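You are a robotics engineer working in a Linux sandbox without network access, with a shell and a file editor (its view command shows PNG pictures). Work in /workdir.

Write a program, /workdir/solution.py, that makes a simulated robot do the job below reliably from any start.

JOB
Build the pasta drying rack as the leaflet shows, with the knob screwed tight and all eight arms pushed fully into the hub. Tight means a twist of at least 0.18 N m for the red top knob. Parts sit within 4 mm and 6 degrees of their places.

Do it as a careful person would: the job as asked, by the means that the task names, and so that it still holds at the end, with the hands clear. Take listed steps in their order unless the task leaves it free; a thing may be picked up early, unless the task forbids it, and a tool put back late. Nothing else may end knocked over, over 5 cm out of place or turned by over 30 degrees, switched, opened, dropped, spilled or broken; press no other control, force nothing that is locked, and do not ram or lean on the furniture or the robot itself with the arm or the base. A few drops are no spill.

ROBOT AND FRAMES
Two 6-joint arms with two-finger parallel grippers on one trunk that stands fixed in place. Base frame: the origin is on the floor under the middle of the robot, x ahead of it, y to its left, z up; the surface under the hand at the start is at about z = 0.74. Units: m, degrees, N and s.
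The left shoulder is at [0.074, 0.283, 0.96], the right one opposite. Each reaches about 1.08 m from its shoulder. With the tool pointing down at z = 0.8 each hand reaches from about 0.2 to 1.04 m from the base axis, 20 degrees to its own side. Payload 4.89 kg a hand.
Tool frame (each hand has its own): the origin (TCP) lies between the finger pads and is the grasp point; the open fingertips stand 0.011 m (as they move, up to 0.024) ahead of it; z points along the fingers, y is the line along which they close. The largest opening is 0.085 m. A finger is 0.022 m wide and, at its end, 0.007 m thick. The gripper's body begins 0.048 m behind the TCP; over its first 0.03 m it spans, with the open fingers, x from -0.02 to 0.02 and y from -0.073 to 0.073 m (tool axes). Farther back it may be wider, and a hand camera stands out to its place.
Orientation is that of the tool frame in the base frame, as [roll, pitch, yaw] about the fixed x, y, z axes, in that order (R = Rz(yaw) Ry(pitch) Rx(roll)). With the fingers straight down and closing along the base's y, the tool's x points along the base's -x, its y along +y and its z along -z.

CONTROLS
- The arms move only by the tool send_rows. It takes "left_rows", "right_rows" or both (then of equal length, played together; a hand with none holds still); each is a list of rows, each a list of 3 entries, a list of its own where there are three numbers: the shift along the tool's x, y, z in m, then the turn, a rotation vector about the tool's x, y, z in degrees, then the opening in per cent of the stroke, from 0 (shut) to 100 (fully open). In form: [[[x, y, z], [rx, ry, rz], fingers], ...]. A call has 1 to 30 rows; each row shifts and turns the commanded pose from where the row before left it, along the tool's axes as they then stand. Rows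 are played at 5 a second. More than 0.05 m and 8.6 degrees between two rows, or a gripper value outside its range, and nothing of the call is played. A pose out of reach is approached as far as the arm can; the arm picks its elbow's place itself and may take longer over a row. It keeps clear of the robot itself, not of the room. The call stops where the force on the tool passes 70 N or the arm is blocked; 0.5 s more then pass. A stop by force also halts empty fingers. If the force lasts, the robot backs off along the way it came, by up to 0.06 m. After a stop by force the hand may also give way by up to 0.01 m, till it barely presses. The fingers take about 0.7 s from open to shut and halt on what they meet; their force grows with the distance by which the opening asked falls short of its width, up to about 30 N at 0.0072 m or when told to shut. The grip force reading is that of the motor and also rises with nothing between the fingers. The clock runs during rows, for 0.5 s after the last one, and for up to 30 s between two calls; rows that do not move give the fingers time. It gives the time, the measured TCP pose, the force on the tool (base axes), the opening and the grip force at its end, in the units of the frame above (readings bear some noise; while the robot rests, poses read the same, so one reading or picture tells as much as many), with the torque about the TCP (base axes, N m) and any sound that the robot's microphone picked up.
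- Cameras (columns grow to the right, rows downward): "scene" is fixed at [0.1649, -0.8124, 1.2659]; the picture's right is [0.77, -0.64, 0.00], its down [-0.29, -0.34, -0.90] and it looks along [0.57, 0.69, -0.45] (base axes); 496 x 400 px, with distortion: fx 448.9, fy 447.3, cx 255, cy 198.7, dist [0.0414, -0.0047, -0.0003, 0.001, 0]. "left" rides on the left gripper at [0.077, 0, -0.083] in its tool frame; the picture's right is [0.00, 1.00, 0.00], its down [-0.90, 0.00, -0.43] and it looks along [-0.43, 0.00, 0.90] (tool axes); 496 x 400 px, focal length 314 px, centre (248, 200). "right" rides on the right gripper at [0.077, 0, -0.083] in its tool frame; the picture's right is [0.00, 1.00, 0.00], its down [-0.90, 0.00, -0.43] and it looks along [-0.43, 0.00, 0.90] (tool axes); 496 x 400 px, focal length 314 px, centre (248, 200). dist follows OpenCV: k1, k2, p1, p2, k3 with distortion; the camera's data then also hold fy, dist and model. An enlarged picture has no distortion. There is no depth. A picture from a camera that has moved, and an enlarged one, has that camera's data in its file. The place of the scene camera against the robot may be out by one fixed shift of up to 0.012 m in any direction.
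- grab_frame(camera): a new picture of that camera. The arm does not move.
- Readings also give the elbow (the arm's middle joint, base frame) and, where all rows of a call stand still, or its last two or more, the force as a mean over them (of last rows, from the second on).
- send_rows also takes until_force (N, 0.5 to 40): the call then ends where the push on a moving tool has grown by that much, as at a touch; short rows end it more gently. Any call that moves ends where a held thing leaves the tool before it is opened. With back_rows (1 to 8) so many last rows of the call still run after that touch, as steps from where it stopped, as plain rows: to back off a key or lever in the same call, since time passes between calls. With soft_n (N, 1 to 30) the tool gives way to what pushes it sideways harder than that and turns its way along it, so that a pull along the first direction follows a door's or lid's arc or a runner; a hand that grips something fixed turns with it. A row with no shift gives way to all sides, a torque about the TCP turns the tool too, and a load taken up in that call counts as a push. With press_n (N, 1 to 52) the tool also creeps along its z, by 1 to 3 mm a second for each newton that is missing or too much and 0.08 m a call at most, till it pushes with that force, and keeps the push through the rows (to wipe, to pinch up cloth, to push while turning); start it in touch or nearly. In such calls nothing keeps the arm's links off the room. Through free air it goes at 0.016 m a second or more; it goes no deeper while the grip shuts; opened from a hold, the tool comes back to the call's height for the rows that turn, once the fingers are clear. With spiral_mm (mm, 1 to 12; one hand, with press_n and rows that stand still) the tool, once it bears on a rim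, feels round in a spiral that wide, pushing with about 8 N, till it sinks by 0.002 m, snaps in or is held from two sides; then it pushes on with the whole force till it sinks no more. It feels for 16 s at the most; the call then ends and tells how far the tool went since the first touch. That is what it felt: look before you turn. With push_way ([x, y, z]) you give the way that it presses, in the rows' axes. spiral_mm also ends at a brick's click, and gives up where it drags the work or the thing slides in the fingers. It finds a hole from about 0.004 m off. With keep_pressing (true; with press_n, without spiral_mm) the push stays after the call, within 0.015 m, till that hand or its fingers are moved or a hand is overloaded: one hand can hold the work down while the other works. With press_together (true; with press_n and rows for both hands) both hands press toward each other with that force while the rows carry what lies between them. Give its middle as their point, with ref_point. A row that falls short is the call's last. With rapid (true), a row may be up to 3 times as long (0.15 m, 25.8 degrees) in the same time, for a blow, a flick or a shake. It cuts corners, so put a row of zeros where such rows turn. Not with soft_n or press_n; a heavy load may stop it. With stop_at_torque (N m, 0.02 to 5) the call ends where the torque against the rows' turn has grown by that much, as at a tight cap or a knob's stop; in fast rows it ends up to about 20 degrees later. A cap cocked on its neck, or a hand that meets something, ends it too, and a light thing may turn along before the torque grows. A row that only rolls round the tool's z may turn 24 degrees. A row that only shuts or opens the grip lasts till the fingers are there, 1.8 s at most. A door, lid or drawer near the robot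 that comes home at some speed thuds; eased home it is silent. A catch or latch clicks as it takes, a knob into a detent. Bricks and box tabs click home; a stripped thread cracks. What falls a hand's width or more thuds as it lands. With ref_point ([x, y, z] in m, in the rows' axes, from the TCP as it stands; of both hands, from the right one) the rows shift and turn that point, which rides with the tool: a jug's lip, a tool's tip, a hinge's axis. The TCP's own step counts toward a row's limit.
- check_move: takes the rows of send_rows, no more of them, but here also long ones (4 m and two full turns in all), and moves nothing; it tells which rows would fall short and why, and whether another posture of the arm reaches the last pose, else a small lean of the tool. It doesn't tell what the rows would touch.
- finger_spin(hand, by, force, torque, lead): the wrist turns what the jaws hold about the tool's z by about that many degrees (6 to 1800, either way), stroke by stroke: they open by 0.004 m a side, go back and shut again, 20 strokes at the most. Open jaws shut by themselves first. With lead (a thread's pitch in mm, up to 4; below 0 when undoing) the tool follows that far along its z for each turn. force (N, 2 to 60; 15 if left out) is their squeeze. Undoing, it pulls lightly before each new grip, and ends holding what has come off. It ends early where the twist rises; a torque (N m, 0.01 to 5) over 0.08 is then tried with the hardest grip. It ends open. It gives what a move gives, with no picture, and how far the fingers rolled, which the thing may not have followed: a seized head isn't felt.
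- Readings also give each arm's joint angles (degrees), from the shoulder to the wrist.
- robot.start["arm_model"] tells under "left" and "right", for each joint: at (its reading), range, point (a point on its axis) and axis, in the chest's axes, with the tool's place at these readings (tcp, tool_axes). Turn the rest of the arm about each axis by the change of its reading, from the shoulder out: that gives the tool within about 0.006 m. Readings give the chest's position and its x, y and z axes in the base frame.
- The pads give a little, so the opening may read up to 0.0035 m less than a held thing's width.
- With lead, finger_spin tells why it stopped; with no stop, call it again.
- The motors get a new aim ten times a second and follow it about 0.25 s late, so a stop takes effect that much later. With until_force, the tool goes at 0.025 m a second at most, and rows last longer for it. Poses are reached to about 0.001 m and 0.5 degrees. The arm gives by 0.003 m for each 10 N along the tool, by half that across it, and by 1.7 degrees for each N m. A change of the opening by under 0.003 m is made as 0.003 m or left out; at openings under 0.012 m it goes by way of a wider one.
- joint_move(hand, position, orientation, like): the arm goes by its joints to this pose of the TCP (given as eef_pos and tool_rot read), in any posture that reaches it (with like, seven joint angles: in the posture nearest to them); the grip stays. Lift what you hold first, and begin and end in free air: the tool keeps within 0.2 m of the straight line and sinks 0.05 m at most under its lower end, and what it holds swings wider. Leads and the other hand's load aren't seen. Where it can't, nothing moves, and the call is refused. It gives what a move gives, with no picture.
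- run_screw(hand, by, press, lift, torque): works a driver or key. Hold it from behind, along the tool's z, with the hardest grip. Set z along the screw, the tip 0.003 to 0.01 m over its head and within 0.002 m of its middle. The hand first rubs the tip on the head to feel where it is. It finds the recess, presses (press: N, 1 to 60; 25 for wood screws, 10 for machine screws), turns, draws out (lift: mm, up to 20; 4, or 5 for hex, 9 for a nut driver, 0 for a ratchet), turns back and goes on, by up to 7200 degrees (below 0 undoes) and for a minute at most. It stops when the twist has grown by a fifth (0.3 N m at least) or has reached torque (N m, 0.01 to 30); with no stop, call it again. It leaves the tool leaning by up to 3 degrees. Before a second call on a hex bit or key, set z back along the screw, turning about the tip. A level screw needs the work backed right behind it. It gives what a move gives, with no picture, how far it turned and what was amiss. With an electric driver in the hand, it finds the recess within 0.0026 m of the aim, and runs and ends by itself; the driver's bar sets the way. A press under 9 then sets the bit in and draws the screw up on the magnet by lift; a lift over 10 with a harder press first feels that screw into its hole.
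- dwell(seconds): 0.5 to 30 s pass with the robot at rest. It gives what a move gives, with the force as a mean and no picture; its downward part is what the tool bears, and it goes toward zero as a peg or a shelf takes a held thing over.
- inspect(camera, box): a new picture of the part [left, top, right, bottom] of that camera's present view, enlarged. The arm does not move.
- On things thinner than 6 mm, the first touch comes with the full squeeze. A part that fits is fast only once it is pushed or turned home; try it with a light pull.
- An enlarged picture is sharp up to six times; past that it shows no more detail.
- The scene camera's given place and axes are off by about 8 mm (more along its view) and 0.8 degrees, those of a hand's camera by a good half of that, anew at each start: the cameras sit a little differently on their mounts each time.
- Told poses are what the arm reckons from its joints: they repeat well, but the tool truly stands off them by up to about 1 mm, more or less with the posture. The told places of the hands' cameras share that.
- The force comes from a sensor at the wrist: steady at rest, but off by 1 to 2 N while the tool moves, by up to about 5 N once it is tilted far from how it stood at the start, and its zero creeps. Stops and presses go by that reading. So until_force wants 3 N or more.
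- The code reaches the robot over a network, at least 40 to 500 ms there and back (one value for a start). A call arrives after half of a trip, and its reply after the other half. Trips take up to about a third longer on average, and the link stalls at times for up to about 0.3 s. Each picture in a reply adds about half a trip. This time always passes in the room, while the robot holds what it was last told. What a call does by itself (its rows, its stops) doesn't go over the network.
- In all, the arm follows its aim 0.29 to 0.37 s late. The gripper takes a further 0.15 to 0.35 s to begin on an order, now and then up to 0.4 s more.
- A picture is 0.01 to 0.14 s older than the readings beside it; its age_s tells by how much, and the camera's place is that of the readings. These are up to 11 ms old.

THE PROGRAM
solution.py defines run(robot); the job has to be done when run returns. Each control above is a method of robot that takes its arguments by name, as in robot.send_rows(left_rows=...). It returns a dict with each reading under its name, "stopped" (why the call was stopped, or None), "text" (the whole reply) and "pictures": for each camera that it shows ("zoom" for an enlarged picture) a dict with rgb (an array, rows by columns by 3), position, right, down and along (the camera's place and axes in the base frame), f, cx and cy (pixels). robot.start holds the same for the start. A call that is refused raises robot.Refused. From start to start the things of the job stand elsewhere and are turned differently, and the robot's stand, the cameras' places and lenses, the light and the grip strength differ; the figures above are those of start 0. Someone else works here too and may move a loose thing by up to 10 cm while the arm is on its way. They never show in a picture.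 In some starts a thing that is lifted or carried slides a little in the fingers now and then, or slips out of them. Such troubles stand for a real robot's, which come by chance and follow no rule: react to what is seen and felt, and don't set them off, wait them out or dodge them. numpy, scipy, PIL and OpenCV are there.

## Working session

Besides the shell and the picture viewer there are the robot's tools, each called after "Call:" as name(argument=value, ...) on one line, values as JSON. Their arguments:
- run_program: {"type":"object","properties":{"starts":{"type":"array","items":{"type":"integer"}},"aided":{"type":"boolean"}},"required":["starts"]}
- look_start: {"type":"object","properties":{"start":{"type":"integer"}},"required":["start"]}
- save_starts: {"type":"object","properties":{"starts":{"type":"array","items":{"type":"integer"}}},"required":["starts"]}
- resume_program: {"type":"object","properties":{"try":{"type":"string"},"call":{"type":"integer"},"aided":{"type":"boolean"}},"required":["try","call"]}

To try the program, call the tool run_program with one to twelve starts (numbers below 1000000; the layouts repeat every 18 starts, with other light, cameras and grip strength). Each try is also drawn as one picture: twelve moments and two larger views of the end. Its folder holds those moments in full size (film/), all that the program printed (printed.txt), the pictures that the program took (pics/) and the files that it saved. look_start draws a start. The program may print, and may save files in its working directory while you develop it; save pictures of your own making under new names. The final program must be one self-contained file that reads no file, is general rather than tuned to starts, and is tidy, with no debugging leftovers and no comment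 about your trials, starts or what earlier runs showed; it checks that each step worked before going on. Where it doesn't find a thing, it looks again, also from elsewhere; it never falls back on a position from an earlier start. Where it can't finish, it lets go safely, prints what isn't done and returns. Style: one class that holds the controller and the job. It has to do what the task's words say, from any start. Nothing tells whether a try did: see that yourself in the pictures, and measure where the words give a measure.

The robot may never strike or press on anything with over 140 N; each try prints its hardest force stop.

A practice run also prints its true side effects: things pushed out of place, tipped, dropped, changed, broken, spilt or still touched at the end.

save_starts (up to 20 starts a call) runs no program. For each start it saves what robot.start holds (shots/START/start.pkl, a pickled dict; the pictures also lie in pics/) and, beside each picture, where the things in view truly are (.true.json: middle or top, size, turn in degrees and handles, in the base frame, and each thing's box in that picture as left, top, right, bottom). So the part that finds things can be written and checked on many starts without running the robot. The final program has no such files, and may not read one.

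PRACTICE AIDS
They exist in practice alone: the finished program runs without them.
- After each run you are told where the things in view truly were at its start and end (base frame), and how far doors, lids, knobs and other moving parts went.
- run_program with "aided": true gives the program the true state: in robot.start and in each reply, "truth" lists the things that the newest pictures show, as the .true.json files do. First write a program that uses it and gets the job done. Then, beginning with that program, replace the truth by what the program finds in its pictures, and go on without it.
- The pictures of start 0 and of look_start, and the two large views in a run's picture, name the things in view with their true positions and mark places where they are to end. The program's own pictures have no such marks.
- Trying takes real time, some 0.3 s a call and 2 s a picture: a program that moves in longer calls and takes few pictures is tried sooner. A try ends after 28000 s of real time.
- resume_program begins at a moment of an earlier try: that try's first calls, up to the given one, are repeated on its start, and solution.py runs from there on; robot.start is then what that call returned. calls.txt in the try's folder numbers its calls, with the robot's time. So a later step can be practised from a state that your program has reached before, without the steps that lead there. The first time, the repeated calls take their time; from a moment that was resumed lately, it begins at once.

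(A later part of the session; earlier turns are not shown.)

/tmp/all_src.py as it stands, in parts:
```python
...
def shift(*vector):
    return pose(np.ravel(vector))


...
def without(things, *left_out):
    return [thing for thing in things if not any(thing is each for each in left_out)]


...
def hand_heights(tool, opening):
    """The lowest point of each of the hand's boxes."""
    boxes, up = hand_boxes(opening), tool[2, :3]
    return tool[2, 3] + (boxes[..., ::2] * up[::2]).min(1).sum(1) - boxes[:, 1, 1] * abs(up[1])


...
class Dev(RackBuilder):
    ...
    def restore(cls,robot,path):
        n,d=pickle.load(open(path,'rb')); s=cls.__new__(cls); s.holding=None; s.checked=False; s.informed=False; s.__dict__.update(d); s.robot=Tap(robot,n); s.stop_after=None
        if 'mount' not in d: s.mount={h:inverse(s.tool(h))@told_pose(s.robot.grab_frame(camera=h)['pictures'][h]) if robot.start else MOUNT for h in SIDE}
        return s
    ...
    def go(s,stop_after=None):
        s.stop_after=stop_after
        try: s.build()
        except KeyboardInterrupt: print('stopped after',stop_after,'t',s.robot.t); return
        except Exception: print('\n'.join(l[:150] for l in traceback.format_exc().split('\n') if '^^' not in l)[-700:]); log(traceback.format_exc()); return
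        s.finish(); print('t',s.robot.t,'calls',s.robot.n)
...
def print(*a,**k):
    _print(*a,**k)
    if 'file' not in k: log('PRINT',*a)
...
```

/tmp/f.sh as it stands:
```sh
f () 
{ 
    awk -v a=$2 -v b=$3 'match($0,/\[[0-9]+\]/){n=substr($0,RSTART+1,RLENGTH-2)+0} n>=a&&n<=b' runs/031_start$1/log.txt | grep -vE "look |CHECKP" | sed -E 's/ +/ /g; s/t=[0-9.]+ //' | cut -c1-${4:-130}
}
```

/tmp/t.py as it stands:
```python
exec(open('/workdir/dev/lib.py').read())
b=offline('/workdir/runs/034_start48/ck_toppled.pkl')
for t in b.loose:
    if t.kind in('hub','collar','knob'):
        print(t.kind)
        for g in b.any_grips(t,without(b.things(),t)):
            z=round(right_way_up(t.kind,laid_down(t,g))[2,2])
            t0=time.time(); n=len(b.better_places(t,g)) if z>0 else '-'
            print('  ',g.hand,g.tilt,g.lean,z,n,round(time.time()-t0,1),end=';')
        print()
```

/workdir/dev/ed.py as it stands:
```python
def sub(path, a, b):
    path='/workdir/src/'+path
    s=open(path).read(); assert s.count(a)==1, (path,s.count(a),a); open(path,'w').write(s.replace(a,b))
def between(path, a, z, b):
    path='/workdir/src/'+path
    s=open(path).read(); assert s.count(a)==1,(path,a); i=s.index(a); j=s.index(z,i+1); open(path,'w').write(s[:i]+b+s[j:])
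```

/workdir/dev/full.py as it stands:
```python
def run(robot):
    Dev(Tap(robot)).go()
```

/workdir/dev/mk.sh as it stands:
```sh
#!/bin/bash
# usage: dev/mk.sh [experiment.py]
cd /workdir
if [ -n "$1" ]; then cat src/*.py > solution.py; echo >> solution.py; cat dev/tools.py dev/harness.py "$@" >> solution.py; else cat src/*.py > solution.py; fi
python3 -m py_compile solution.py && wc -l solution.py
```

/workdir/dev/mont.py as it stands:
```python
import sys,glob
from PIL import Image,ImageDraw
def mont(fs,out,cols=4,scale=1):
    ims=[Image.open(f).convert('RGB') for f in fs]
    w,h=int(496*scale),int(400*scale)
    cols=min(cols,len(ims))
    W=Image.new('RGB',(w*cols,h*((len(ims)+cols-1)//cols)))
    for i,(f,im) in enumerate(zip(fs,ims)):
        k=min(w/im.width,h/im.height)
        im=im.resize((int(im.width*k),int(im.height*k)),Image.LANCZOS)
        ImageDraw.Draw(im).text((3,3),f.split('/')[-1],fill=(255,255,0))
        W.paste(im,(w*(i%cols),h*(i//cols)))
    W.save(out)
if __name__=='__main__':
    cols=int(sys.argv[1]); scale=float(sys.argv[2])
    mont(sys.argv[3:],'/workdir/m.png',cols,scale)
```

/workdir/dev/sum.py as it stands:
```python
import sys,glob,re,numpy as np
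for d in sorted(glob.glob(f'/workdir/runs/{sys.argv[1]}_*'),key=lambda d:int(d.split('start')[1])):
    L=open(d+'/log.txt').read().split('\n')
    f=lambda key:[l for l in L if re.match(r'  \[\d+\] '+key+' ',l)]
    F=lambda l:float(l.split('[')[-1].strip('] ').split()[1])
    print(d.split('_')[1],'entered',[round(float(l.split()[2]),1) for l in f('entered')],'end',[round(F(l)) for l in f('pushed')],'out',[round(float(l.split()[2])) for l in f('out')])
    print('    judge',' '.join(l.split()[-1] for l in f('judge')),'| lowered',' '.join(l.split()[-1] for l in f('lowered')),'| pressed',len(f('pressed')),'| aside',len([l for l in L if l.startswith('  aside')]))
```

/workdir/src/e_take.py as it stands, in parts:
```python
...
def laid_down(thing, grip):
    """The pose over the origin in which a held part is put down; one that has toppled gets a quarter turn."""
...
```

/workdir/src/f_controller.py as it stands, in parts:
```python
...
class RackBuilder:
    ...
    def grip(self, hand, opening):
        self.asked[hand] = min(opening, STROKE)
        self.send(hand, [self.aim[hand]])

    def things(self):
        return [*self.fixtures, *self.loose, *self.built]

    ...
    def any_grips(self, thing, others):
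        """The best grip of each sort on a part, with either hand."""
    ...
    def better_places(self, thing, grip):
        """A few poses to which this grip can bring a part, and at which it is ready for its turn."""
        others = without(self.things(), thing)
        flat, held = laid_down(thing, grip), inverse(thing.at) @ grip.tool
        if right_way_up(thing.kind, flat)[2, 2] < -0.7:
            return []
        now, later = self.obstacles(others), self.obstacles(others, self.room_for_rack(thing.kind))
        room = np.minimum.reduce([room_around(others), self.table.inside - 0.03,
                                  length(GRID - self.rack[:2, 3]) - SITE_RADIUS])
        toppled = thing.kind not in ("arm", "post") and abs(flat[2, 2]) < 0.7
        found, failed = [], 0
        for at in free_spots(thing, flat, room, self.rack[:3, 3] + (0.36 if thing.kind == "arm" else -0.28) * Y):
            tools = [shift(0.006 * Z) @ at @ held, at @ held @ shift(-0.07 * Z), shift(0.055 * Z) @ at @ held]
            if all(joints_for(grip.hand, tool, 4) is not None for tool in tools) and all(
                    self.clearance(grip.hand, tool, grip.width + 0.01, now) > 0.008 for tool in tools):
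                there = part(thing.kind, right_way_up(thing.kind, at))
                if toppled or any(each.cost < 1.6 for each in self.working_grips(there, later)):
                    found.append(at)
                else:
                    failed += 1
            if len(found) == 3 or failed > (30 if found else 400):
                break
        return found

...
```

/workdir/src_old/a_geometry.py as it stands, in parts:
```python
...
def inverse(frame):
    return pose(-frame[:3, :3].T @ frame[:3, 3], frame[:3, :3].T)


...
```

```bash
cd /workdir && python3 - <<'E'
exec(open('dev/ed.py').read())
sub('f_controller.py','''            tools = [shift(0.006 * Z) @ at @ held, at @ held @ shift(-0.07 * Z), shift(0.055 * Z) @ at @ held]
''','''            low = shift(max(0.006, self.table.height - hand_heights(at @ held, grip.width)[0]) * Z) @ at @ held
            tools = [low, low @ shift(-0.07 * Z), shift(0.055 * Z) @ at @ held]
''')
E
cat >> /tmp/t.py <<'E'
t=next(t for t in b.loose if t.kind=='collar')
for g in b.any_grips(t,without(b.things(),t)):
    print(g.tilt,(hand_heights(laid_down(t,g)@inverse(t.at)@g.tool,g.width+0.01)*1000).round())
E
cd /tmp && python3 /tmp/t.py
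```

```text
hub
   right 0 0 0 - 0.0;   right 0 0 0 - 0.0;   right 20 0 1 0 0.3;   right -20 0 1 0 0.3;   right 20 0 1 0 0.3;   right -20 0 1 0 0.3;   right -33 0 1 3 0.1;   right 35 0 1 0 0.5;   right -33 0 1 3 0.1;   right 35 0 1 0 0.5;   right 57 0 1 3 0.1;
knob
   right 0 0 0 - 0.0;   right 0 0 0 - 0.0;   right 20 0 -1 - 0.0;   right -20 0 1 0 0.4;   right -20 0 -1 - 0.0;   right 20 0 1 0 0.6;   right -33 0 -1 - 0.0;   right 35 0 -1 - 0.0;   right -33 0 1 3 0.3;   right 57 0 -1 - 0.0;   right 35 0 1 0 0.8;
collar
   right 0 0 0 - 0.0;   right 0 0 0 - 0.0;   right 20 0 1 0 0.5;   right -20 0 1 0 0.4;   right 20 0 1 0 0.5;   right -20 0 1 0 0.6;   right 35 0 1 0 0.8;   right -33 0 1 3 0.3;   right -33 0 1 3 0.3;   right 35 0 1 0 0.8;
0 [ 15.  29.  55.  85. 120. 116.]
0 [ 15.  29.  55.  85. 120. 116.]
20 [-14.  -9.  -7.   2.  -5. -65.]
-20 [-14.  -9.  -7.   1. -21.  59.]
20 [-14.  -9.  -7.   1.  -6. -65.]
-20 [-14.  -9.  -7.   2. -20.  59.]
35 [-11.  -3.   6.  22.  26. -28.]
-33 [-12.  -4.   4.  19.   8.  78.]
-33 [-11.  -4.   4.  19.   8.  78.]
35 [-11.  -3.   6.  22.  25. -28.]
```

```bash
cd /workdir && cat > dev/_res.py <<'E'
def run(robot):
    b=Dev.restore(robot,'/workdir/runs/034_start48/ck_toppled.pkl'); b.cap=300; 
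    old=b.put_aside
    def pa(*a):
        if b.robot.n>340: raise KeyboardInterrupt
        return old(*a)
    b.put_aside=pa
    b.go('knob')
E
dev/mk.sh dev/_res.py; grep CHECKPOINT runs/034_start48/log.txt
```

```text
2047 solution.py
CHECKPOINT toppled call 225 t 437.5
```

Call:
resume_program(try="034_start48", call=225, aided=true)

```text
start 48: the program ran to its end; ended at 552 s after 57 calls; force stops 0; side effects: none; picture: runs/035_start48/film.png
truly, at the start (base frame, m): lower rack foot middle [0.674, 0.006, 0.754], turned 170.0 degrees; upper rack foot middle [0.854, -0.233, 0.754], turned -53.0 degrees; turned rack post middle [0.887, -0.387, 0.757], turned -49.0 degrees; red rack hub middle [0.657, -0.138, 0.754], turned -4.0 degrees; wooden collar middle [0.614, -0.346, 0.746], turned 153.0 degrees; drying arm middle [0.841, 0.244, 0.746], turned -82.0 degrees; drying arm middle [0.613, 0.435, 0.746], turned -18.0 degrees; drying arm middle [0.725, 0.348, 0.761], turned 180.0 degrees; drying arm middle [0.789, 0.473, 0.746], turned 113.0 degrees; drying arm middle [0.725, 0.284, 0.761], turned 180.0 degrees; drying arm middle [0.602, 0.285, 0.746], turned -103.0 degrees; drying arm middle [0.702, 0.106, 0.746], turned 176.0 degrees; drying arm middle [0.725, 0.188, 0.761], turned 180.0 degrees; red top knob middle [0.594, -0.226, 0.755], turned 61.0 degrees
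truly, at the end (base frame, m): lower rack foot middle [0.703, -0.12, 0.754], turned 166.0 degrees; upper rack foot middle [0.703, -0.12, 0.754], turned -14.0 degrees; turned rack post middle [0.703, -0.119, 0.881], turned 166.0 degrees; red rack hub middle [0.704, -0.119, 0.982], turned 76.0 degrees; wooden collar middle [0.701, -0.484, 0.746], turned -35.0 degrees; drying arm middle [0.841, 0.244, 0.746], turned -82.0 degrees; drying arm middle [0.613, 0.435, 0.746], turned -18.0 degrees; drying arm middle [0.725, 0.348, 0.761], turned 180.0 degrees; drying arm middle [0.863, 0.363, 0.746], turned 133.0 degrees; drying arm middle [0.725, 0.284, 0.761], turned 180.0 degrees; drying arm middle [0.602, 0.285, 0.746], turned -103.0 degrees; drying arm middle [0.699, 0.129, 0.746], turned 177.0 degrees; drying arm middle [0.725, 0.188, 0.761], turned 180.0 degrees; red top knob middle [0.791, -0.43, 0.755], turned 18.0 degrees; leaflet middle [1.031, 0.081, 0.873], turned -94.0 degrees
Traceback (most recent call last):
  File "solution.py", line 2031, in go
    try: s.build()
  File "solution.py", line 1915, in build
    self.note("done", None, _)
  File "solution.py", line 2006, in note
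    s.steps_done+=1; s.checkpoint(str(s.robot.n))
  File "solution.py", line 2020, in checkpoint
    pickle.dump((s.robot.n,d),open(f'ck_{name}.pkl','wb')); log('CHECKPOINT',name,'call',s.robot.n,'t',s.reply['time_s'])
AttributeError: Can't get local object 'run.<locals>.pa'
```

```bash
cd /workdir && grep -E "^  \[|PRINT|FREE|TOPPLE|loose (hub|knob|collar)|aside" runs/035_start48/log.txt | grep -vE "trim|measure" | cut -c1-170 | sed -E 's/ +/ /g' | head -50
```

```text
 aside hub [ 0.703 -0.397 0.768]
 [227] confirm right hub:0.93/375 err[ 1.1 -0.5 -1.4]
 [230] confirm right hub:0.85/444 err[ 1.4 -0.6 -1.3]
 aside knob [ 0.786 -0.43 0.755]
 [239] confirm right knob:0.74/192 err[ 0.2 1.7 -0.2]
 [242] confirm right knob:0.64/284 err[ 0.8 -0.5 -1. ]
 aside collar [ 0.718 -0.466 0.755]
 [251] confirm right collar:0.93/213 err[ 0.3 -0.5 -1.8]
 [254] confirm right collar:0.84/279 err[ 0.8 -0.5 -1.8]
 [263] confirm right hub:0.99/368 err[ 0.1 -2.1 -6.3]
 [266] confirm right hub:0.89/443 err[ 0.4 -2.3 -6.5]
 [278] lowered 0.1
 [282] judge hub:0.98/293 err[ 0.4 -0. -1.8] -0.1
 [282] done fit the hub
PRINT Traceback (most recent call last):
```

```bash
cd /workdir && . /tmp/f.sh; awk -v a=231 -v b=237 'match($0,/\[[0-9]+\]/){n=substr($0,RSTART+1,RLENGTH-2)+0} (n>=a&&n<=b)||(n>=262&&n<=268)' runs/035_start48/log.txt | grep -vE "look |CHECKP" | sed -E 's/ +/ /g; s/t=[0-9.]+ //' | cut -c1-130; python3 dev/mont.py 2 0.5 runs/035_start48/v26{3,6}_*confirm.jpg
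```

```text
 [231] R1 [ 703 -396 785] F [2 3 0] o=58.0 
 [232] R3 [ 703 -396 840] F [1 3 0] o=58.0 
 [233] R21 [ 666 -401 810] F [-1 4 4] o=58.0 
 [234] R1 [ 666 -401 780] F [1 4 3] o=58.0 
 [235] R9 [ 666 -401 760] F [1 4 6] o=58.0 {'until_force': 4} stopped in row 9 (right hand): the force on the tool changed by as m
 [236] R1 [ 667 -401 760] F [0 4 5] o=68.0 
 [237] R2 [ 617 -430 798] F [1 3 3] o=68.0 
 aside knob [ 0.786 -0.43 0.755]
 [262] R11 [ 681 -392 882] F [ 1 1 -1] o=82.4 
 [263] confirm right hub:0.99/368 err[ 0.1 -2.1 -6.3]
 [264] R2 [ 680 -394 807] F [0 0 0] o=82.4 
 [265] R1 [ 679 -394 767] F [0 0 0] o=82.4 {'until_force': 6} 
 [266] confirm right hub:0.89/443 err[ 0.4 -2.3 -6.5]
 [267] R1 [ 680 -394 767] F [0 0 0] o=58.0 
 [268] R3 [ 679 -394 822] F [ 1 1 -1] o=58.0 
```

View /workdir/m.png

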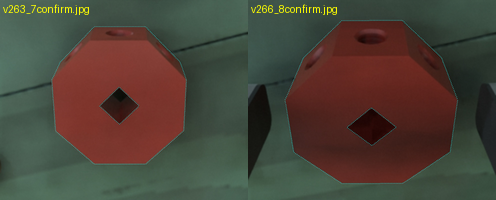

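```bash
cd /workdir && dev/mk.sh dev/full.py
```

```text
2041 solution.py
```

Call:
run_program(starts=[47,52,53,55,56,57,59,61], aided=true)

```text
start 47: the program ran to its end; ended at 1208 s after 520 calls; force stops 0; side effects: none; picture: runs/036_start47/film.png
truly, at the start (base frame, m): lower rack foot middle [0.688, -0.081, 0.754], turned 81.0 degrees; upper rack foot middle [0.819, -0.311, 0.754], turned -93.0 degrees; turned rack post middle [0.735, -0.447, 0.757], turned -165.0 degrees; red rack hub middle [0.62, -0.325, 0.754], turned 135.0 degrees; wooden collar middle [0.817, -0.135, 0.746], turned 160.0 degrees; drying arm middle [0.695, 0.404, 0.746], turned 54.0 degrees; drying arm middle [0.62, 0.295, 0.746], turned 88.0 degrees; drying arm middle [0.725, 0.298, 0.761], turned 180.0 degrees; drying arm middle [0.826, -0.008, 0.746], turned 65.0 degrees; drying arm middle [0.725, 0.234, 0.761], turned 180.0 degrees; drying arm middle [0.725, 0.202, 0.761], turned 180.0 degrees; drying arm middle [0.814, -0.136, 0.757], turned 147.0 degrees; drying arm middle [0.854, 0.183, 0.746], turned -116.0 degrees; red top knob middle [0.795, -0.217, 0.755], turned -114.0 degrees
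truly, at the end (base frame, m): lower rack foot middle [0.669, -0.156, 0.754], turned 94.0 degrees; upper rack foot middle [0.669, -0.156, 0.754], turned -85.0 degrees; turned rack post middle [0.669, -0.156, 0.881], turned -177.0 degrees; red rack hub middle [0.669, -0.156, 0.982], turned -180.0 degrees; wooden collar middle [0.67, -0.156, 1.002], turned -68.0 degrees; drying arm middle [0.61, -0.215, 0.982], turned -135.0 degrees; drying arm middle [0.727, -0.095, 0.982], turned 47.0 degrees; drying arm middle [0.669, -0.072, 0.982], turned 90.0 degrees; drying arm middle [0.61, -0.097, 0.981], turned 135.0 degrees; drying arm middle [0.753, -0.156, 0.982], turned 0.0 degrees; drying arm middle [0.67, -0.239, 0.981], turned -89.0 degrees; drying arm middle [0.586, -0.156, 0.981], turned 180.0 degrees; drying arm middle [0.729, -0.215, 0.981], turned -44.0 degrees; red top knob middle [0.669, -0.156, 1.023], turned -39.0 degrees
The rack is built.
t 1208.1 calls 520

start 52: the program ran to its end; ended at 1173 s after 577 calls; force stops 0; side effects: none; picture: runs/036_start52/film.png
truly, at the start (base frame, m): lower rack foot middle [0.778, -0.026, 0.754], turned -97.0 degrees; upper rack foot middle [0.771, -0.203, 0.754], turned -73.0 degrees; turned rack post middle [0.69, -0.43, 0.757], turned 177.0 degrees; red rack hub middle [0.629, -0.365, 0.754], turned -101.0 degrees; wooden collar middle [0.586, -0.064, 0.746], turned 170.0 degrees; drying arm middle [0.725, 0.362, 0.761], turned 180.0 degrees; drying arm middle [0.71, 0.428, 0.746], turned 4.0 degrees; drying arm middle [0.591, 0.191, 0.746], turned -56.0 degrees; drying arm middle [0.725, 0.266, 0.761], turned 180.0 degrees; drying arm middle [0.725, 0.234, 0.761], turned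 180.0 degrees; drying arm middle [0.603, 0.083, 0.746], turned -20.0 degrees; drying arm middle [0.687, -0.056, 0.746], turned 69.0 degrees; drying arm middle [0.866, 0.068, 0.746], turned -78.0 degrees; red top knob middle [0.625, -0.452, 0.755], turned 45.0 degrees
truly, at the end (base frame, m): lower rack foot middle [0.721, -0.157, 0.754], turned -41.0 degrees; upper rack foot middle [0.721, -0.157, 0.754], turned -41.0 degrees; turned rack post middle [0.721, -0.157, 0.881], turned -132.0 degrees; red rack hub middle [0.721, -0.157, 0.982], turned 45.0 degrees; wooden collar middle [0.721, -0.157, 1.002], turned -54.0 degrees; drying arm middle [0.78, -0.098, 0.982], turned 45.0 degrees; drying arm middle [0.72, -0.073, 0.981], turned 91.0 degrees; drying arm middle [0.662, -0.216, 0.98], turned -135.0 degrees; drying arm middle [0.78, -0.216, 0.981], turned -45.0 degrees; drying arm middle [0.721, -0.24, 0.982], turned -90.0 degrees; drying arm middle [0.804, -0.157, 0.981], turned 0.0 degrees; drying arm middle [0.637, -0.157, 0.981], turned 180.0 degrees; drying arm middle [0.861, 0.13, 0.746], turned 122.0 degrees; red top knob middle [0.721, -0.157, 1.023], turned -174.0 degrees
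Setback: the lower foot is not between the fingers.
Setback: no arm can be taken.
Setback: no arm can be taken.
Setback: no arm can be taken.
Setback: no arm can be taken.
Setback: no arm can be taken.
Setback: no arm can be taken.
Not done: push in arm 8, look the rack over.
t 1173.1 calls 577

start 53: the program ran to its end; ended at 1236 s after 583 calls; force stops 0; side effects: none; picture: runs/036_start53/film.png
truly, at the start (base frame, m): lower rack foot middle [0.724, -0.065, 0.754], turned 137.0 degrees; upper rack foot middle [0.542, -0.492, 0.754], turned 151.0 degrees; turned rack post middle [0.716, -0.449, 0.757], turned 45.0 degrees; red rack hub middle [0.496, -0.18, 0.754], turned -152.0 degrees; wooden collar middle [0.484, -0.102, 0.746], turned 43.0 degrees; drying arm middle [0.721, 0.254, 0.746], turned -95.0 degrees; drying arm middle [0.566, 0.453, 0.746], turned -113.0 degrees; drying arm middle [0.625, 0.298, 0.761], turned 180.0 degrees; drying arm middle [0.625, 0.266, 0.761], turned 180.0 degrees; drying arm middle [0.49, 0.039, 0.746], turned 111.0 degrees; drying arm middle [0.625, 0.202, 0.761], turned 180.0 degrees; drying arm middle [0.625, 0.17, 0.761], turned 180.0 degrees; drying arm middle [0.579, -0.024, 0.746], turned -78.0 degrees; red top knob middle [0.681, -0.224, 0.755], turned 112.0 degrees; leaflet middle [0.978, 0.057, 0.873], turned -91.0 degrees
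truly, at the end (base frame, m): lower rack foot middle [0.691, -0.081, 0.754], turned -176.0 degrees; upper rack foot middle [0.691, -0.081, 0.754], turned -175.0 degrees; turned rack post middle [0.691, -0.081, 0.881], turned -177.0 degrees; red rack hub middle [0.691, -0.081, 0.982], turned -90.0 degrees; wooden collar middle [0.691, -0.081, 1.002], turned 146.0 degrees; drying arm middle [0.691, -0.165, 0.981], turned -90.0 degrees; drying arm middle [0.69, 0.002, 0.98], turned 90.0 degrees; drying arm middle [0.774, -0.081, 0.981], turned 0.0 degrees; drying arm middle [0.751, -0.139, 0.981], turned -44.0 degrees; drying arm middle [0.632, -0.022, 0.981], turned 135.0 degrees; drying arm middle [0.632, -0.141, 0.982], turned -135.0 degrees; drying arm middle [0.607, -0.082, 0.981], turned -180.0 degrees; drying arm middle [0.749, -0.022, 0.98], turned 45.0 degrees; red top knob middle [0.691, -0.081, 1.023], turned 158.0 degrees
Setback: stopped in row 1 (left hand): the held thing left the tool; the commanded pose is now the measured one.
Setback: the arm does not lie well in the fingers.
Setback: stopped in row 10 (left hand): the held thing left the tool; the commanded pose is now the measured one.
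The rack is built.
t 1235.9 calls 583

start 55: the program ran to its end; ended at 1109 s after 552 calls; force stops 0; side effects: none; picture: runs/036_start55/film.png
truly, at the start (base frame, m): lower rack foot middle [0.617, -0.078, 0.754], turned -11.0 degrees; upper rack foot middle [0.54, -0.429, 0.754], turned -6.0 degrees; turned rack post middle [0.873, -0.436, 0.757], turned -14.0 degrees; red rack hub middle [0.687, -0.37, 0.754], turned -134.0 degrees; wooden collar middle [0.707, -0.444, 0.746], turned 179.0 degrees; drying arm middle [0.695, 0.444, 0.746], turned -179.0 degrees; drying arm middle [0.675, 0.33, 0.761], turned 180.0 degrees; drying arm middle [0.751, 0.107, 0.746], turned 16.0 degrees; drying arm middle [0.811, 0.009, 0.746], turned -161.0 degrees; drying arm middle [0.632, 0.41, 0.746], turned -178.0 degrees; drying arm middle [0.52, 0.067, 0.746], turned -101.0 degrees; drying arm middle [0.675, 0.17, 0.761], turned 180.0 degrees; drying arm middle [0.785, -0.127, 0.746], turned 109.0 degrees; red top knob middle [0.665, -0.158, 0.755], turned -59.0 degrees
truly, at the end (base frame, m): lower rack foot middle [0.64, -0.158, 0.754], turned 3.0 degrees; upper rack foot middle [0.641, -0.157, 0.754], turned -177.0 degrees; turned rack post middle [0.64, -0.157, 0.881], turned -178.0 degrees; red rack hub middle [0.64, -0.157, 0.982], turned -90.0 degrees; wooden collar middle [0.64, -0.157, 1.002], turned -67.0 degrees; drying arm middle [0.724, -0.157, 0.981], turned 0.0 degrees; drying arm middle [0.699, -0.098, 0.981], turned 45.0 degrees; drying arm middle [0.582, -0.217, 0.981], turned -135.0 degrees; drying arm middle [0.581, -0.098, 0.981], turned 135.0 degrees; drying arm middle [0.64, -0.074, 0.981], turned 90.0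 degrees; drying arm middle [0.7, -0.216, 0.98], turned -44.0 degrees; drying arm middle [0.641, -0.241, 0.981], turned -89.0 degrees; drying arm middle [0.557, -0.158, 0.981], turned -180.0 degrees; red top knob middle [0.64, -0.157, 1.023], turned 36.0 degrees
Setback: the lower foot is not between the fingers.
The rack is built.
t 1108.8 calls 552

start 56: the program ran to its end; ended at 1259 s after 507 calls; force stops 0; side effects: none; picture: runs/036_start56/film.png
truly, at the start (base frame, m): lower rack foot middle [0.735, -0.087, 0.754], turned -164.0 degrees; upper rack foot middle [0.534, -0.504, 0.754], turned 20.0 degrees; turned rack post middle [0.641, -0.343, 0.757], turned -1.0 degrees; red rack hub middle [0.747, -0.219, 0.754], turned 103.0 degrees; wooden collar middle [0.578, -0.216, 0.746], turned -41.0 degrees; drying arm middle [0.607, 0.455, 0.746], turned -61.0 degrees; drying arm middle [0.625, 0.33, 0.761], turned 180.0 degrees; drying arm middle [0.541, 0.042, 0.746], turned -112.0 degrees; drying arm middle [0.625, 0.266, 0.761], turned 180.0 degrees; drying arm middle [0.753, 0.067, 0.746], turned 68.0 degrees; drying arm middle [0.627, 0.137, 0.761], turned -180.0 degrees; drying arm middle [0.521, 0.357, 0.746], turned 93.0 degrees; drying arm middle [0.481, -0.168, 0.746], turned 67.0 degrees; red top knob middle [0.73, -0.316, 0.755], turned -170.0 degrees
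truly, at the end (base frame, m): lower rack foot middle [0.684, -0.07, 0.754], turned -130.0 degrees; upper rack foot middle [0.684, -0.07, 0.754], turned -130.0 degrees; turned rack post middle [0.684, -0.07, 0.881], turned -132.0 degrees; red rack hub middle [0.684, -0.07, 0.982], turned -135.0 degrees; wooden collar middle [0.684, -0.07, 1.002], turned 49.0 degrees; drying arm middle [0.683, 0.014, 0.982], turned 91.0 degrees; drying arm middle [0.742, -0.01, 0.981], turned 46.0 degrees; drying arm middle [0.685, -0.153, 0.981], turned -89.0 degrees; drying arm middle [0.626, -0.13, 0.981], turned -134.0 degrees; drying arm middle [0.624, -0.011, 0.981], turned 136.0 degrees; drying arm middle [0.767, -0.068, 0.981], turned 1.0 degrees; drying arm middle [0.743, -0.128, 0.981], turned -45.0 degrees; drying arm middle [0.6, -0.071, 0.981], turned -179.0 degrees; red top knob middle [0.684, -0.07, 1.023], turned -22.0 degrees
The rack is built.
t 1259.2 calls 507

start 57: the program ran to its end; ended at 987 s after 464 calls; force stops 0; side effects: none; picture: runs/036_start57/film.png
truly, at the start (base frame, m): lower rack foot middle [0.619, 0.044, 0.754], turned 70.0 degrees; upper rack foot middle [0.722, -0.158, 0.754], turned 78.0 degrees; turned rack post middle [0.881, -0.138, 0.757], turned 55.0 degrees; red rack hub middle [0.823, -0.378, 0.754], turned -12.0 degrees; wooden collar middle [0.855, -0.049, 0.746], turned -28.0 degrees; drying arm middle [0.725, 0.462, 0.761], turned 180.0 degrees; drying arm middle [0.781, 0.101, 0.746], turned -149.0 degrees; drying arm middle [0.835, 0.345, 0.746], turned 97.0 degrees; drying arm middle [0.784, 0.2, 0.746], turned 170.0 degrees; drying arm middle [0.725, 0.334, 0.761], turned 180.0 degrees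; drying arm middle [0.673, 0.53, 0.746], turned -8.0 degrees; drying arm middle [0.725, 0.27, 0.761], turned 180.0 degrees; drying arm middle [0.627, 0.388, 0.746], turned -89.0 degrees; red top knob middle [0.586, -0.406, 0.755], turned 170.0 degrees
truly, at the end (base frame, m): lower rack foot middle [0.673, -0.156, 0.754], turned 95.0 degrees; upper rack foot middle [0.673, -0.156, 0.754], turned -85.0 degrees; turned rack post middle [0.673, -0.156, 0.881], turned -177.0 degrees; red rack hub middle [0.673, -0.156, 0.982], turned -180.0 degrees; wooden collar middle [0.672, -0.156, 1.002], turned 68.0 degrees; drying arm middle [0.731, -0.096, 0.982], turned 46.0 degrees; drying arm middle [0.613, -0.098, 0.981], turned 135.0 degrees; drying arm middle [0.733, -0.214, 0.981], turned -44.0 degrees; drying arm middle [0.589, -0.157, 0.981], turned -179.0 degrees; drying arm middle [0.674, -0.24, 0.981], turned -89.0 degrees; drying arm middle [0.671, -0.073, 0.981], turned 91.0 degrees; drying arm middle [0.614, -0.216, 0.981], turned -134.0 degrees; drying arm middle [0.756, -0.155, 0.981], turned 1.0 degrees; red top knob middle [0.673, -0.156, 1.023], turned -97.0 degrees
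The rack is built.
t 986.6 calls 464

start 59: the program ran to its end; ended at 1791 s after 631 calls; force stops 0; side effects: none; picture: runs/036_start59/film.png
truly, at the start (base frame, m): lower rack foot middle [0.75, -0.147, 0.754], turned -92.0 degrees; upper rack foot middle [0.925, -0.496, 0.754], turned -10.0 degrees; turned rack post middle [0.611, -0.351, 0.757], turned 155.0 degrees; red rack hub middle [0.81, -0.48, 0.754], turned 43.0 degrees; wooden collar middle [0.854, -0.123, 0.746], turned -31.0 degrees; drying arm middle [0.612, 0.317, 0.746], turned 91.0 degrees; drying arm middle [0.716, 0.396, 0.746], turned 178.0 degrees; drying arm middle [0.725, 0.298, 0.761], turned 180.0 degrees; drying arm middle [0.725, 0.266, 0.761], turned 180.0 degrees; drying arm middle [0.645, -0.063, 0.746], turned 49.0 degrees; drying arm middle [0.849, 0.155, 0.746], turned 72.0 degrees; drying arm middle [0.615, 0.17, 0.746], turned 55.0 degrees; drying arm middle [0.842, -0.11, 0.757], turned -52.0 degrees; red top knob middle [0.887, -0.296, 0.755], turned -169.0 degrees
truly, at the end (base frame, m): lower rack foot middle [0.669, -0.087, 0.754], turned 4.0 degrees; upper rack foot middle [0.669, -0.087, 0.754], turned -176.0 degrees; turned rack post middle [0.669, -0.087, 0.881], turned -88.0 degrees; red rack hub middle [0.669, -0.086, 0.982], turned -90.0 degrees; wooden collar middle [0.669, -0.087, 1.002], turned 117.0 degrees; drying arm middle [0.668, -0.003, 0.981], turned 90.0 degrees; drying arm middle [0.716, 0.396, 0.746], turned 178.0 degrees; drying arm middle [0.727, -0.027, 0.982], turned 46.0 degrees; drying arm middle [0.752, -0.086, 0.981], turned 1.0 degrees; drying arm middle [0.61, -0.146, 0.981], turned -135.0 degrees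; drying arm middle [0.728, -0.145, 0.981], turned -44.0 degrees; drying arm middle [0.669, -0.17, 0.981], turned -90.0 degrees; drying arm middle [0.585, -0.087, 0.981], turned -180.0 degrees; red top knob middle [0.669, -0.087, 1.023], turned -8.0 degrees
Setback: the arm is not between the fingers.
Setback: no arm can be taken.
Setback: no arm can be taken.
Setback: no arm can be taken.
Setback: no arm is to be seen.
Setback: no arm can be taken.
Setback: no arm can be taken.
Not done: push in arm 8, look the rack over.
t 1790.7 calls 631

start 61: the program ran to its end; ended at 1540 s after 700 calls; force stops 0; side effects: none; picture: runs/036_start61/film.png
truly, at the start (base frame, m): lower rack foot middle [0.872, 0.036, 0.754], turned -74.0 degrees; upper rack foot middle [0.82, -0.163, 0.754], turned -34.0 degrees; turned rack post middle [0.777, -0.051, 0.766], turned -164.0 degrees; red rack hub middle [0.678, -0.473, 0.754], turned 87.0 degrees; wooden collar middle [0.658, -0.04, 0.746], turned 82.0 degrees; drying arm middle [0.678, 0.453, 0.746], turned -167.0 degrees; drying arm middle [0.599, 0.344, 0.746], turned -35.0 degrees; drying arm middle [0.725, 0.298, 0.761], turned 180.0 degrees; drying arm middle [0.725, 0.266, 0.761], turned 180.0 degrees; drying arm middle [0.604, 0.098, 0.746], turned -113.0 degrees; drying arm middle [0.774, -0.016, 0.746], turned 87.0 degrees; drying arm middle [0.725, 0.17, 0.761], turned 180.0 degrees; drying arm middle [0.867, 0.171, 0.746], turned 134.0 degrees; red top knob middle [0.704, -0.399, 0.755], turned 20.0 degrees
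truly, at the end (base frame, m): lower rack foot middle [0.71, -0.237, 0.754], turned -41.0 degrees; upper rack foot middle [0.71, -0.237, 0.754], turned -41.0 degrees; turned rack post middle [0.71, -0.237, 0.881], turned -43.0 degrees; red rack hub middle [0.71, -0.237, 0.982], turned -135.0 degrees; drying arm middle [0.627, -0.238, 0.981], turned -180.0 degrees; drying arm middle [0.701, 0.171, 0.763], turned -146.0 degrees; drying arm middle [0.794, -0.237, 0.981], turned 0.0 degrees; drying arm middle [0.652, -0.297, 0.981], turned -135.0 degrees; drying arm middle [0.651, -0.178, 0.981], turned 135.0 degrees; drying arm middle [0.711, -0.321, 0.981], turned -90.0 degrees; drying arm middle [0.77, -0.296, 0.981], turned -44.0 degrees
Setback: stopped in row 7 (left hand): the held thing left the tool; the commanded pose is now the measured one.
Setback: stopped in row 15 (left hand): the held thing left the tool; the commanded pose is now the measured one.
Setback: no arm is to be seen.
Setback: no arm is to be seen.
Setback: no arm is to be seen.
Setback: no arm is to be seen.
Setback: no arm is to be seen.
Not done: push in arm 8, look the rack over.
t 1540.1 calls 700
```

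```bash
cd /workdir; python3 dev/sum.py 036 | sed -E 's/judge[^|]*\|//' ; for s in 52 59 61; do echo == $s; grep -E "^  aside|\] done|PRINT|site" runs/036_start$s/log.txt | sed -E 's/ +/ /g; s/Setback: //; s/stopped in row.*left the tool.*/DROP/; s/done (fit the|push in|lay down the) //' | cut -c1-50 | uniq | tail -22 | tr '\n' ';'; echo; grep "\] stock" runs/036_start$s/log.txt | tail -6 | cut -c1-120; done
```

```text
start47 entered [13.8, 13.5, 13.9, 13.3, 13.7, 13.0, 14.2, 12.8] end [16, 18, 17, 20, 18, 21, 20, 19] out [0, 1, 0, 0, 0, 0, 12, 0]
     lowered -0.3 25.2 18.7 1.1 0.4 0.2 0.3 | pressed 5 | aside 3
start52 entered [13.8, 13.1, 13.3, 13.1, 13.3, 13.1, 13.9] end [18, 18, 19, 19, 18, 19, 16] out [0, -1, -1, -1, 0, -1, 0]
     lowered 10.8 -1.0 27.4 27.4 27.2 27.1 26.7 27.2 12.4 1.2 -0.0 0.1 5.5 5.4 5.4 0.2 | pressed 0 | aside 32
start53 entered [13.5, 12.9, 14.0, 15.4, 14.2, 15.7, 13.7, 13.0, 14.1, 13.1] end [17, 19, 20, 18, 14, 19, 20, 18] out [-2, -2, -2, -2, 0, -1, -1, -1]
     lowered -0.0 27.5 10.2 1.7 0.1 0.5 5.8 5.9 5.8 5.7 5.8 5.7 5.9 5.9 5.8 5.6 0.3 | pressed 2 | aside 2
start55 entered [13.9, 12.9, 14.0, 12.3, 14.1, 12.9, 13.9, 13.5] end [13, 17, 16, 18, 18, 16, 16, 19] out [1, 1, 1, 0, 12, 1, 0, 0]
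     lowered 12.0 -0.8 24.1 18.7 -0.2 -0.2 0.7 -0.1 | pressed 4 | aside 7
start56 entered [13.4, 14.4, 12.3, 14.0, 12.8, 13.8, 13.2, 13.5] end [20, 15, 21, 16, 20, 18, 20, 18] out [-1, 2, -1, -1, 0, -1, -1, 0]
     lowered 13.5 5.2 -0.8 1.4 -0.1 0.1 0.0 | pressed 2 | aside 5
start57 entered [13.8, 12.8, 14.0, 13.7, 13.8, 13.8, 14.0, 12.9] end [15, 20, 20, 19, 20, 19, 20, 18] out [-1, -1, -1, -1, -1, -1, -1, 0]
     lowered 11.8 -0.6 25.4 20.9 4.3 1.1 -0.7 -0.4 0.0 | pressed 0 | aside 3
start59 entered [13.3, 14.2, 13.3, 14.0, 13.5, 13.8, 13.3] end [20, 21, 19, 20, 20, 20, 18] out [-1, 9, 0, 0, -1, -1, -1]
     lowered -0.0 25.4 14.3 1.2 0.2 25.1 25.1 25.1 -0.2 5.6 5.6 5.5 0.6 | pressed 2 | aside 29
start61 entered [13.5, 14.0, 12.9, 13.9, 12.3, 13.5, 13.2] end [16, 18, 17, 19, 19, 19, 20] out [0, 9, -1, -1, -1, -1, -1]
     lowered -0.2 28.2 27.9 27.5 27.1 26.4 28.7 28.6 28.5 28.3 27.5 2.5 2.5 2.3 2.1 0.3 0.5 5.6 0.1 | pressed 3 | aside 4
== 52
 aside arm [0.867 0.133 0.738]; [414] arm 4; aside arm [0.867 0.133 0.738]; [444] arm 5; aside arm [0.867 0.133 0.738]; [474] arm 6; aside arm [0.867 0.133 0.738]; [504] arm 7; aside arm [0.867 0.133 0.738];PRINT no arm can be taken.; aside arm [0.867 0.135 0.735];PRINT no arm can be taken.; aside arm [0.866 0.134 0.737];PRINT no arm can be taken.; aside arm [0.866 0.135 0.735];PRINT no arm can be taken.; aside arm [0.867 0.134 0.736];PRINT no arm can be taken.; aside arm [0.864 0.133 0.739];PRINT no arm can be taken.;PRINT Not done: push in arm 8, look the rack over.;PRINT t 1173.1 calls 577;
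  [105] stock left tray:0.47/478 post:0.98/246 upper foot:0.94/174 lower foot:0.76/338 hub:0.94/113 block:1.00/76 knob:0
  [520] stock left tray:0.63/630 block:1.00/111 arm:0.87/198
  [534] stock left tray:0.64/589 block:0.96/115 arm:0.87/191
  [548] stock left tray:0.63/629 block:0.95/106 arm:0.89/211
  [562] stock left tray:0.61/629 block:0.98/112 arm:0.84/198
  [576] stock left tray:0.62/611 block:0.96/113 arm:0.81/193
== 59
 [366] arm 3; aside arm [0.715 0.397 0.748]; [396] arm 4; aside arm [0.715 0.397 0.748]; [426] arm 5; aside arm [0.715 0.397 0.748]; [456] arm 6; aside arm [0.715 0.397 0.748]; [486] arm 7; aside arm [0.715 0.397 0.748];PRINT no arm can be taken.; aside arm [0.716 0.396 0.748];PRINT no arm can be taken.; aside arm [0.715 0.397 0.748];PRINT no arm can be taken.;PRINT no arm is to be seen.; aside arm [0.716 0.396 0.748];PRINT no arm can be taken.; aside arm [0.716 0.397 0.748];PRINT no arm can be taken.;PRINT Not done: push in arm 8, look the rack over.;PRINT t 1790.7 calls 631;
  [548] stock left tray:0.63/669 block:0.91/130
  [566] stock left tray:0.59/1220 block:0.89/324
  [580] stock left tray:0.65/660 block:0.97/128
  [598] stock left tray:0.56/1202 block:0.89/326 arm:0.97/346
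  [612] stock left tray:0.68/642 block:0.93/129
  [630] stock left tray:0.59/1191 block:0.89/322 arm:0.96/345
== 61
 aside upper foot [ 0.821 -0.164 0.751]; aside lower foot [0.873 0.036 0.752]; aside arm [0.678 0.453 0.746]; [90] lower foot; [111] upper foot; [164] post; [187] hub; [209] collar; [232] knob; [250] done tighten the knob; [282] arm 1; [334] arm 2; [365] arm 3; [395] arm 4;PRINT DROP; [459] arm 5; [489] arm 6; [519] arm 7;PRINT DROP;PRINT no arm is to be seen.;PRINT Not done: push in arm 8, look the rack over.;PRINT t 1540.1 calls 700;
  [617] stock left tray:0.50/621 block:0.91/110
  [635] stock left tray:0.59/1186 block:0.97/296
  [649] stock left tray:0.51/617 block:0.41/117
  [667] stock left tray:0.58/1194 block:0.96/307
  [681] stock left tray:0.66/590 block:0.91/117
  [699] stock left tray:0.58/1158 block:0.95/302
```

```bash
cd /workdir && g(){ awk -v a="done  $2" -v b="done  $3" 'index($0,a){f=1;next} index($0,b){f=0} f' runs/036_start$1/log.txt | grep -E "^  \[[0-9]+\] (measure right|lowered|trim)" | awk '/trim/{t=$0;next} /lowered/&&t{print t;t=""} {print}' | sed -E 's/ +/ /g; s/measure right //' | awk '/lowered/{printf "%s ",$3;next}{printf "\n%s  ",$0}' | cut -c1-150; echo; }; echo 53 knob; g 53 "fit the collar" "fit the knob"; echo 61 post; g 61 "fit the upper" "fit the post"; echo 52 post; g 52 "fit the upper" "fit the post"; echo 59 collar; g 59 "fit the hub" "fit the collar"; echo 59 knob;  g 59 "fit the collar" "fit the knob"; declare -f g > /tmp/g.sh
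```

```text
53 knob

 [165] hub:0.99/330 err[ 0.7 -0.4 -0.9] knob:0.63/228 err[-0.1 -0.1 -1. ]  
 [168] trim [ 0.4 0.4 -0.3] [-0.1 0.2 0.4]  5.8 5.9 5.8 
 [177] hub:0.99/327 err[ 0.7 -0.4 -0.9] knob:0.60/243 err[ 0.1 0.8 -1.2]  
 [180] trim [-0.6 -0.6 0.7] [-0.1 -0.5 -0. ]  5.7 5.8 5.7 
 [189] hub:0.99/324 err[ 1.4 -0.7 -1. ] knob:0.61/238 err[ 0.5 0.2 -1.4]  
 [192] trim [ 0.3 -0.2 0.2] [ 0. 0.1 -0.4]  5.9 5.9 5.8 
 [201] hub:0.98/325 err[ 0.5 -0.4 -1. ] knob:0.56/238 err[ 0.2 0.5 -1.5]  
 [204] trim [-0.7 -0.2 -0.3] [ 0.4 0.2 -0.2]  5.6 0.3 
 [210] hub:1.00/217 err[ 1.3 0.4 -1.3] knob:0.80/165 err[ 1.5 0.5 -1.8]  

61 post

 [125] upper foot:0.96/708 err[ 1.1 -0.6 -1. ] post:0.67/624 err[ 1.2 -0.8 -1. ]  
 [128] trim [ 0.2 -0. 0.5] [-0.2 -0. 0.2]  28.2 27.9 27.5 27.1 26.4 
 [139] upper foot:0.94/720 err[ 1.2 -0.3 -1.4] post:0.69/631 err[ 1.3 -0.3 -1.3]  
 [142] trim [-0.3 -0.1 -0.3] [ 0. -0.1 0.4]  28.7 28.6 28.5 28.3 27.5 
 [153] upper foot:0.94/719 err[ 1.5 -0.4 -1.1] post:0.68/630 err[ 1.1 0.3 -1.2]  
 [156] trim [ 0.6 0.2 -0.1] [-0.5 -0.3 -0. ]  2.5 2.5 2.3 2.1 
 [164] upper foot:0.95/546 err[ 0.7 -1.5 -0.9] post:0.69/394 err[ 1.1 0.4 -0.8]  

52 post

 [169] upper foot:0.94/638 err[ 0.4 0.4 -1.3] post:0.65/638 err[-0. 0.4 -2.2]  
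 [172] trim [ 0.2 -0.7 -0.4] [-0.1 -0.2 0.2]  27.4 27.4 27.2 27.1 26.7 
 [183] upper foot:0.95/688 err[ 0.9 0.5 -1.6] post:0.65/620 err[ 0.7 0.9 -2.2]  
 [186] trim [ 0.1 -1.1 0.1] [-0.5 -0.3 0. ]  27.2 12.4 1.2 
 [193] upper foot:0.98/526 err[ 0.1 -0.8 -1.2] post:0.69/417 err[-0.2 0.5 -1.5]  

59 collar

 [181] hub:0.99/440 err[ 0.4 2.6 -1.9] collar:0.58/206 err[ 0.2 2.1 -1.7]  
 [184] trim [-0.2 0. -0.5] [-0.1 -0.1 -0.4]  25.1 25.1 25.1 
 [193] hub:0.95/436 err[ 0.4 2.6 -1.9] collar:0.59/222 err[-0.1 2. -2.1]  
 [196] trim [ 0. 0.3 -0.5] [0. 0.4 0.2]  -0.2 
 [201] hub:0.91/231 err[-0. 2.2 -1.5] collar:0.92/154 err[-0.4 2. -1.3]  

59 knob

 [215] hub:0.95/336 err[ 0.2 2.5 -2. ] knob:0.76/211 err[ 0.3 2.4 -2.2]  
 [218] trim [ 0.2 0.5 -0.1] [-0.3 -0.5 -0.1]  5.6 5.6 5.5 
 [227] hub:0.92/332 err[ 0. 2.4 -1.9] knob:0.67/225 err[-0.2 1.5 -2.2]  
 [230] trim [-0.3 -0.1 -0.1] [ 0.2 0.1 -0.1]  0.6 
 [235] hub:0.93/207 err[ 0.9 1.8 -1.7] knob:0.62/157 err[ 0.8 2.1 -2.4]  
```

```bash
cd /workdir && python3 dev/mont.py 3 0.7 runs/036_start52/v520_*stock.jpg runs/036_start59/v598_*stock.jpg runs/036_start61/v635_*stock.jpg; ls runs/036_start61/pics | tail -12 | tr '\n' ' '; ls runs/036_start61/ck* runs/036_start59/ck* runs/036_start52/ck* | tr '\n' ' ' | sed 's/runs\/036_//g'
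```

```text
744_left.json 744_left.png 747_left.json 747_left.png 750_right.json 750_right.png 752_right.json 752_right.png 754_right.json 754_right.png 756_right.json 756_right.png start52/ck_133.pkl start52/ck_155.pkl start52/ck_193.pkl start52/ck_215.pkl start52/ck_238.pkl start52/ck_273.pkl start52/ck_292.pkl start52/ck_324.pkl start52/ck_354.pkl start52/ck_384.pkl start52/ck_414.pkl start52/ck_444.pkl start52/ck_474.pkl start52/ck_504.pkl start52/ck_stock.pkl start59/ck_120.pkl start59/ck_144.pkl start59/ck_167.pkl start59/ck_201.pkl start59/ck_235.pkl start59/ck_253.pkl start59/ck_285.pkl start59/ck_336.pkl start59/ck_366.pkl start59/ck_396.pkl start59/ck_426.pkl start59/ck_456.pkl start59/ck_486.pkl start59/ck_99.pkl start59/ck_stock.pkl start61/ck_111.pkl start61/ck_164.pkl start61/ck_187.pkl start61/ck_209.pkl start61/ck_232.pkl start61/ck_250.pkl start61/ck_282.pkl start61/ck_334.pkl start61/ck_365.pkl start61/ck_395.pkl start61/ck_459.pkl start61/ck_489.pkl start61/ck_519.pkl start61/ck_90.pkl start61/ck_stock.pkl 
```

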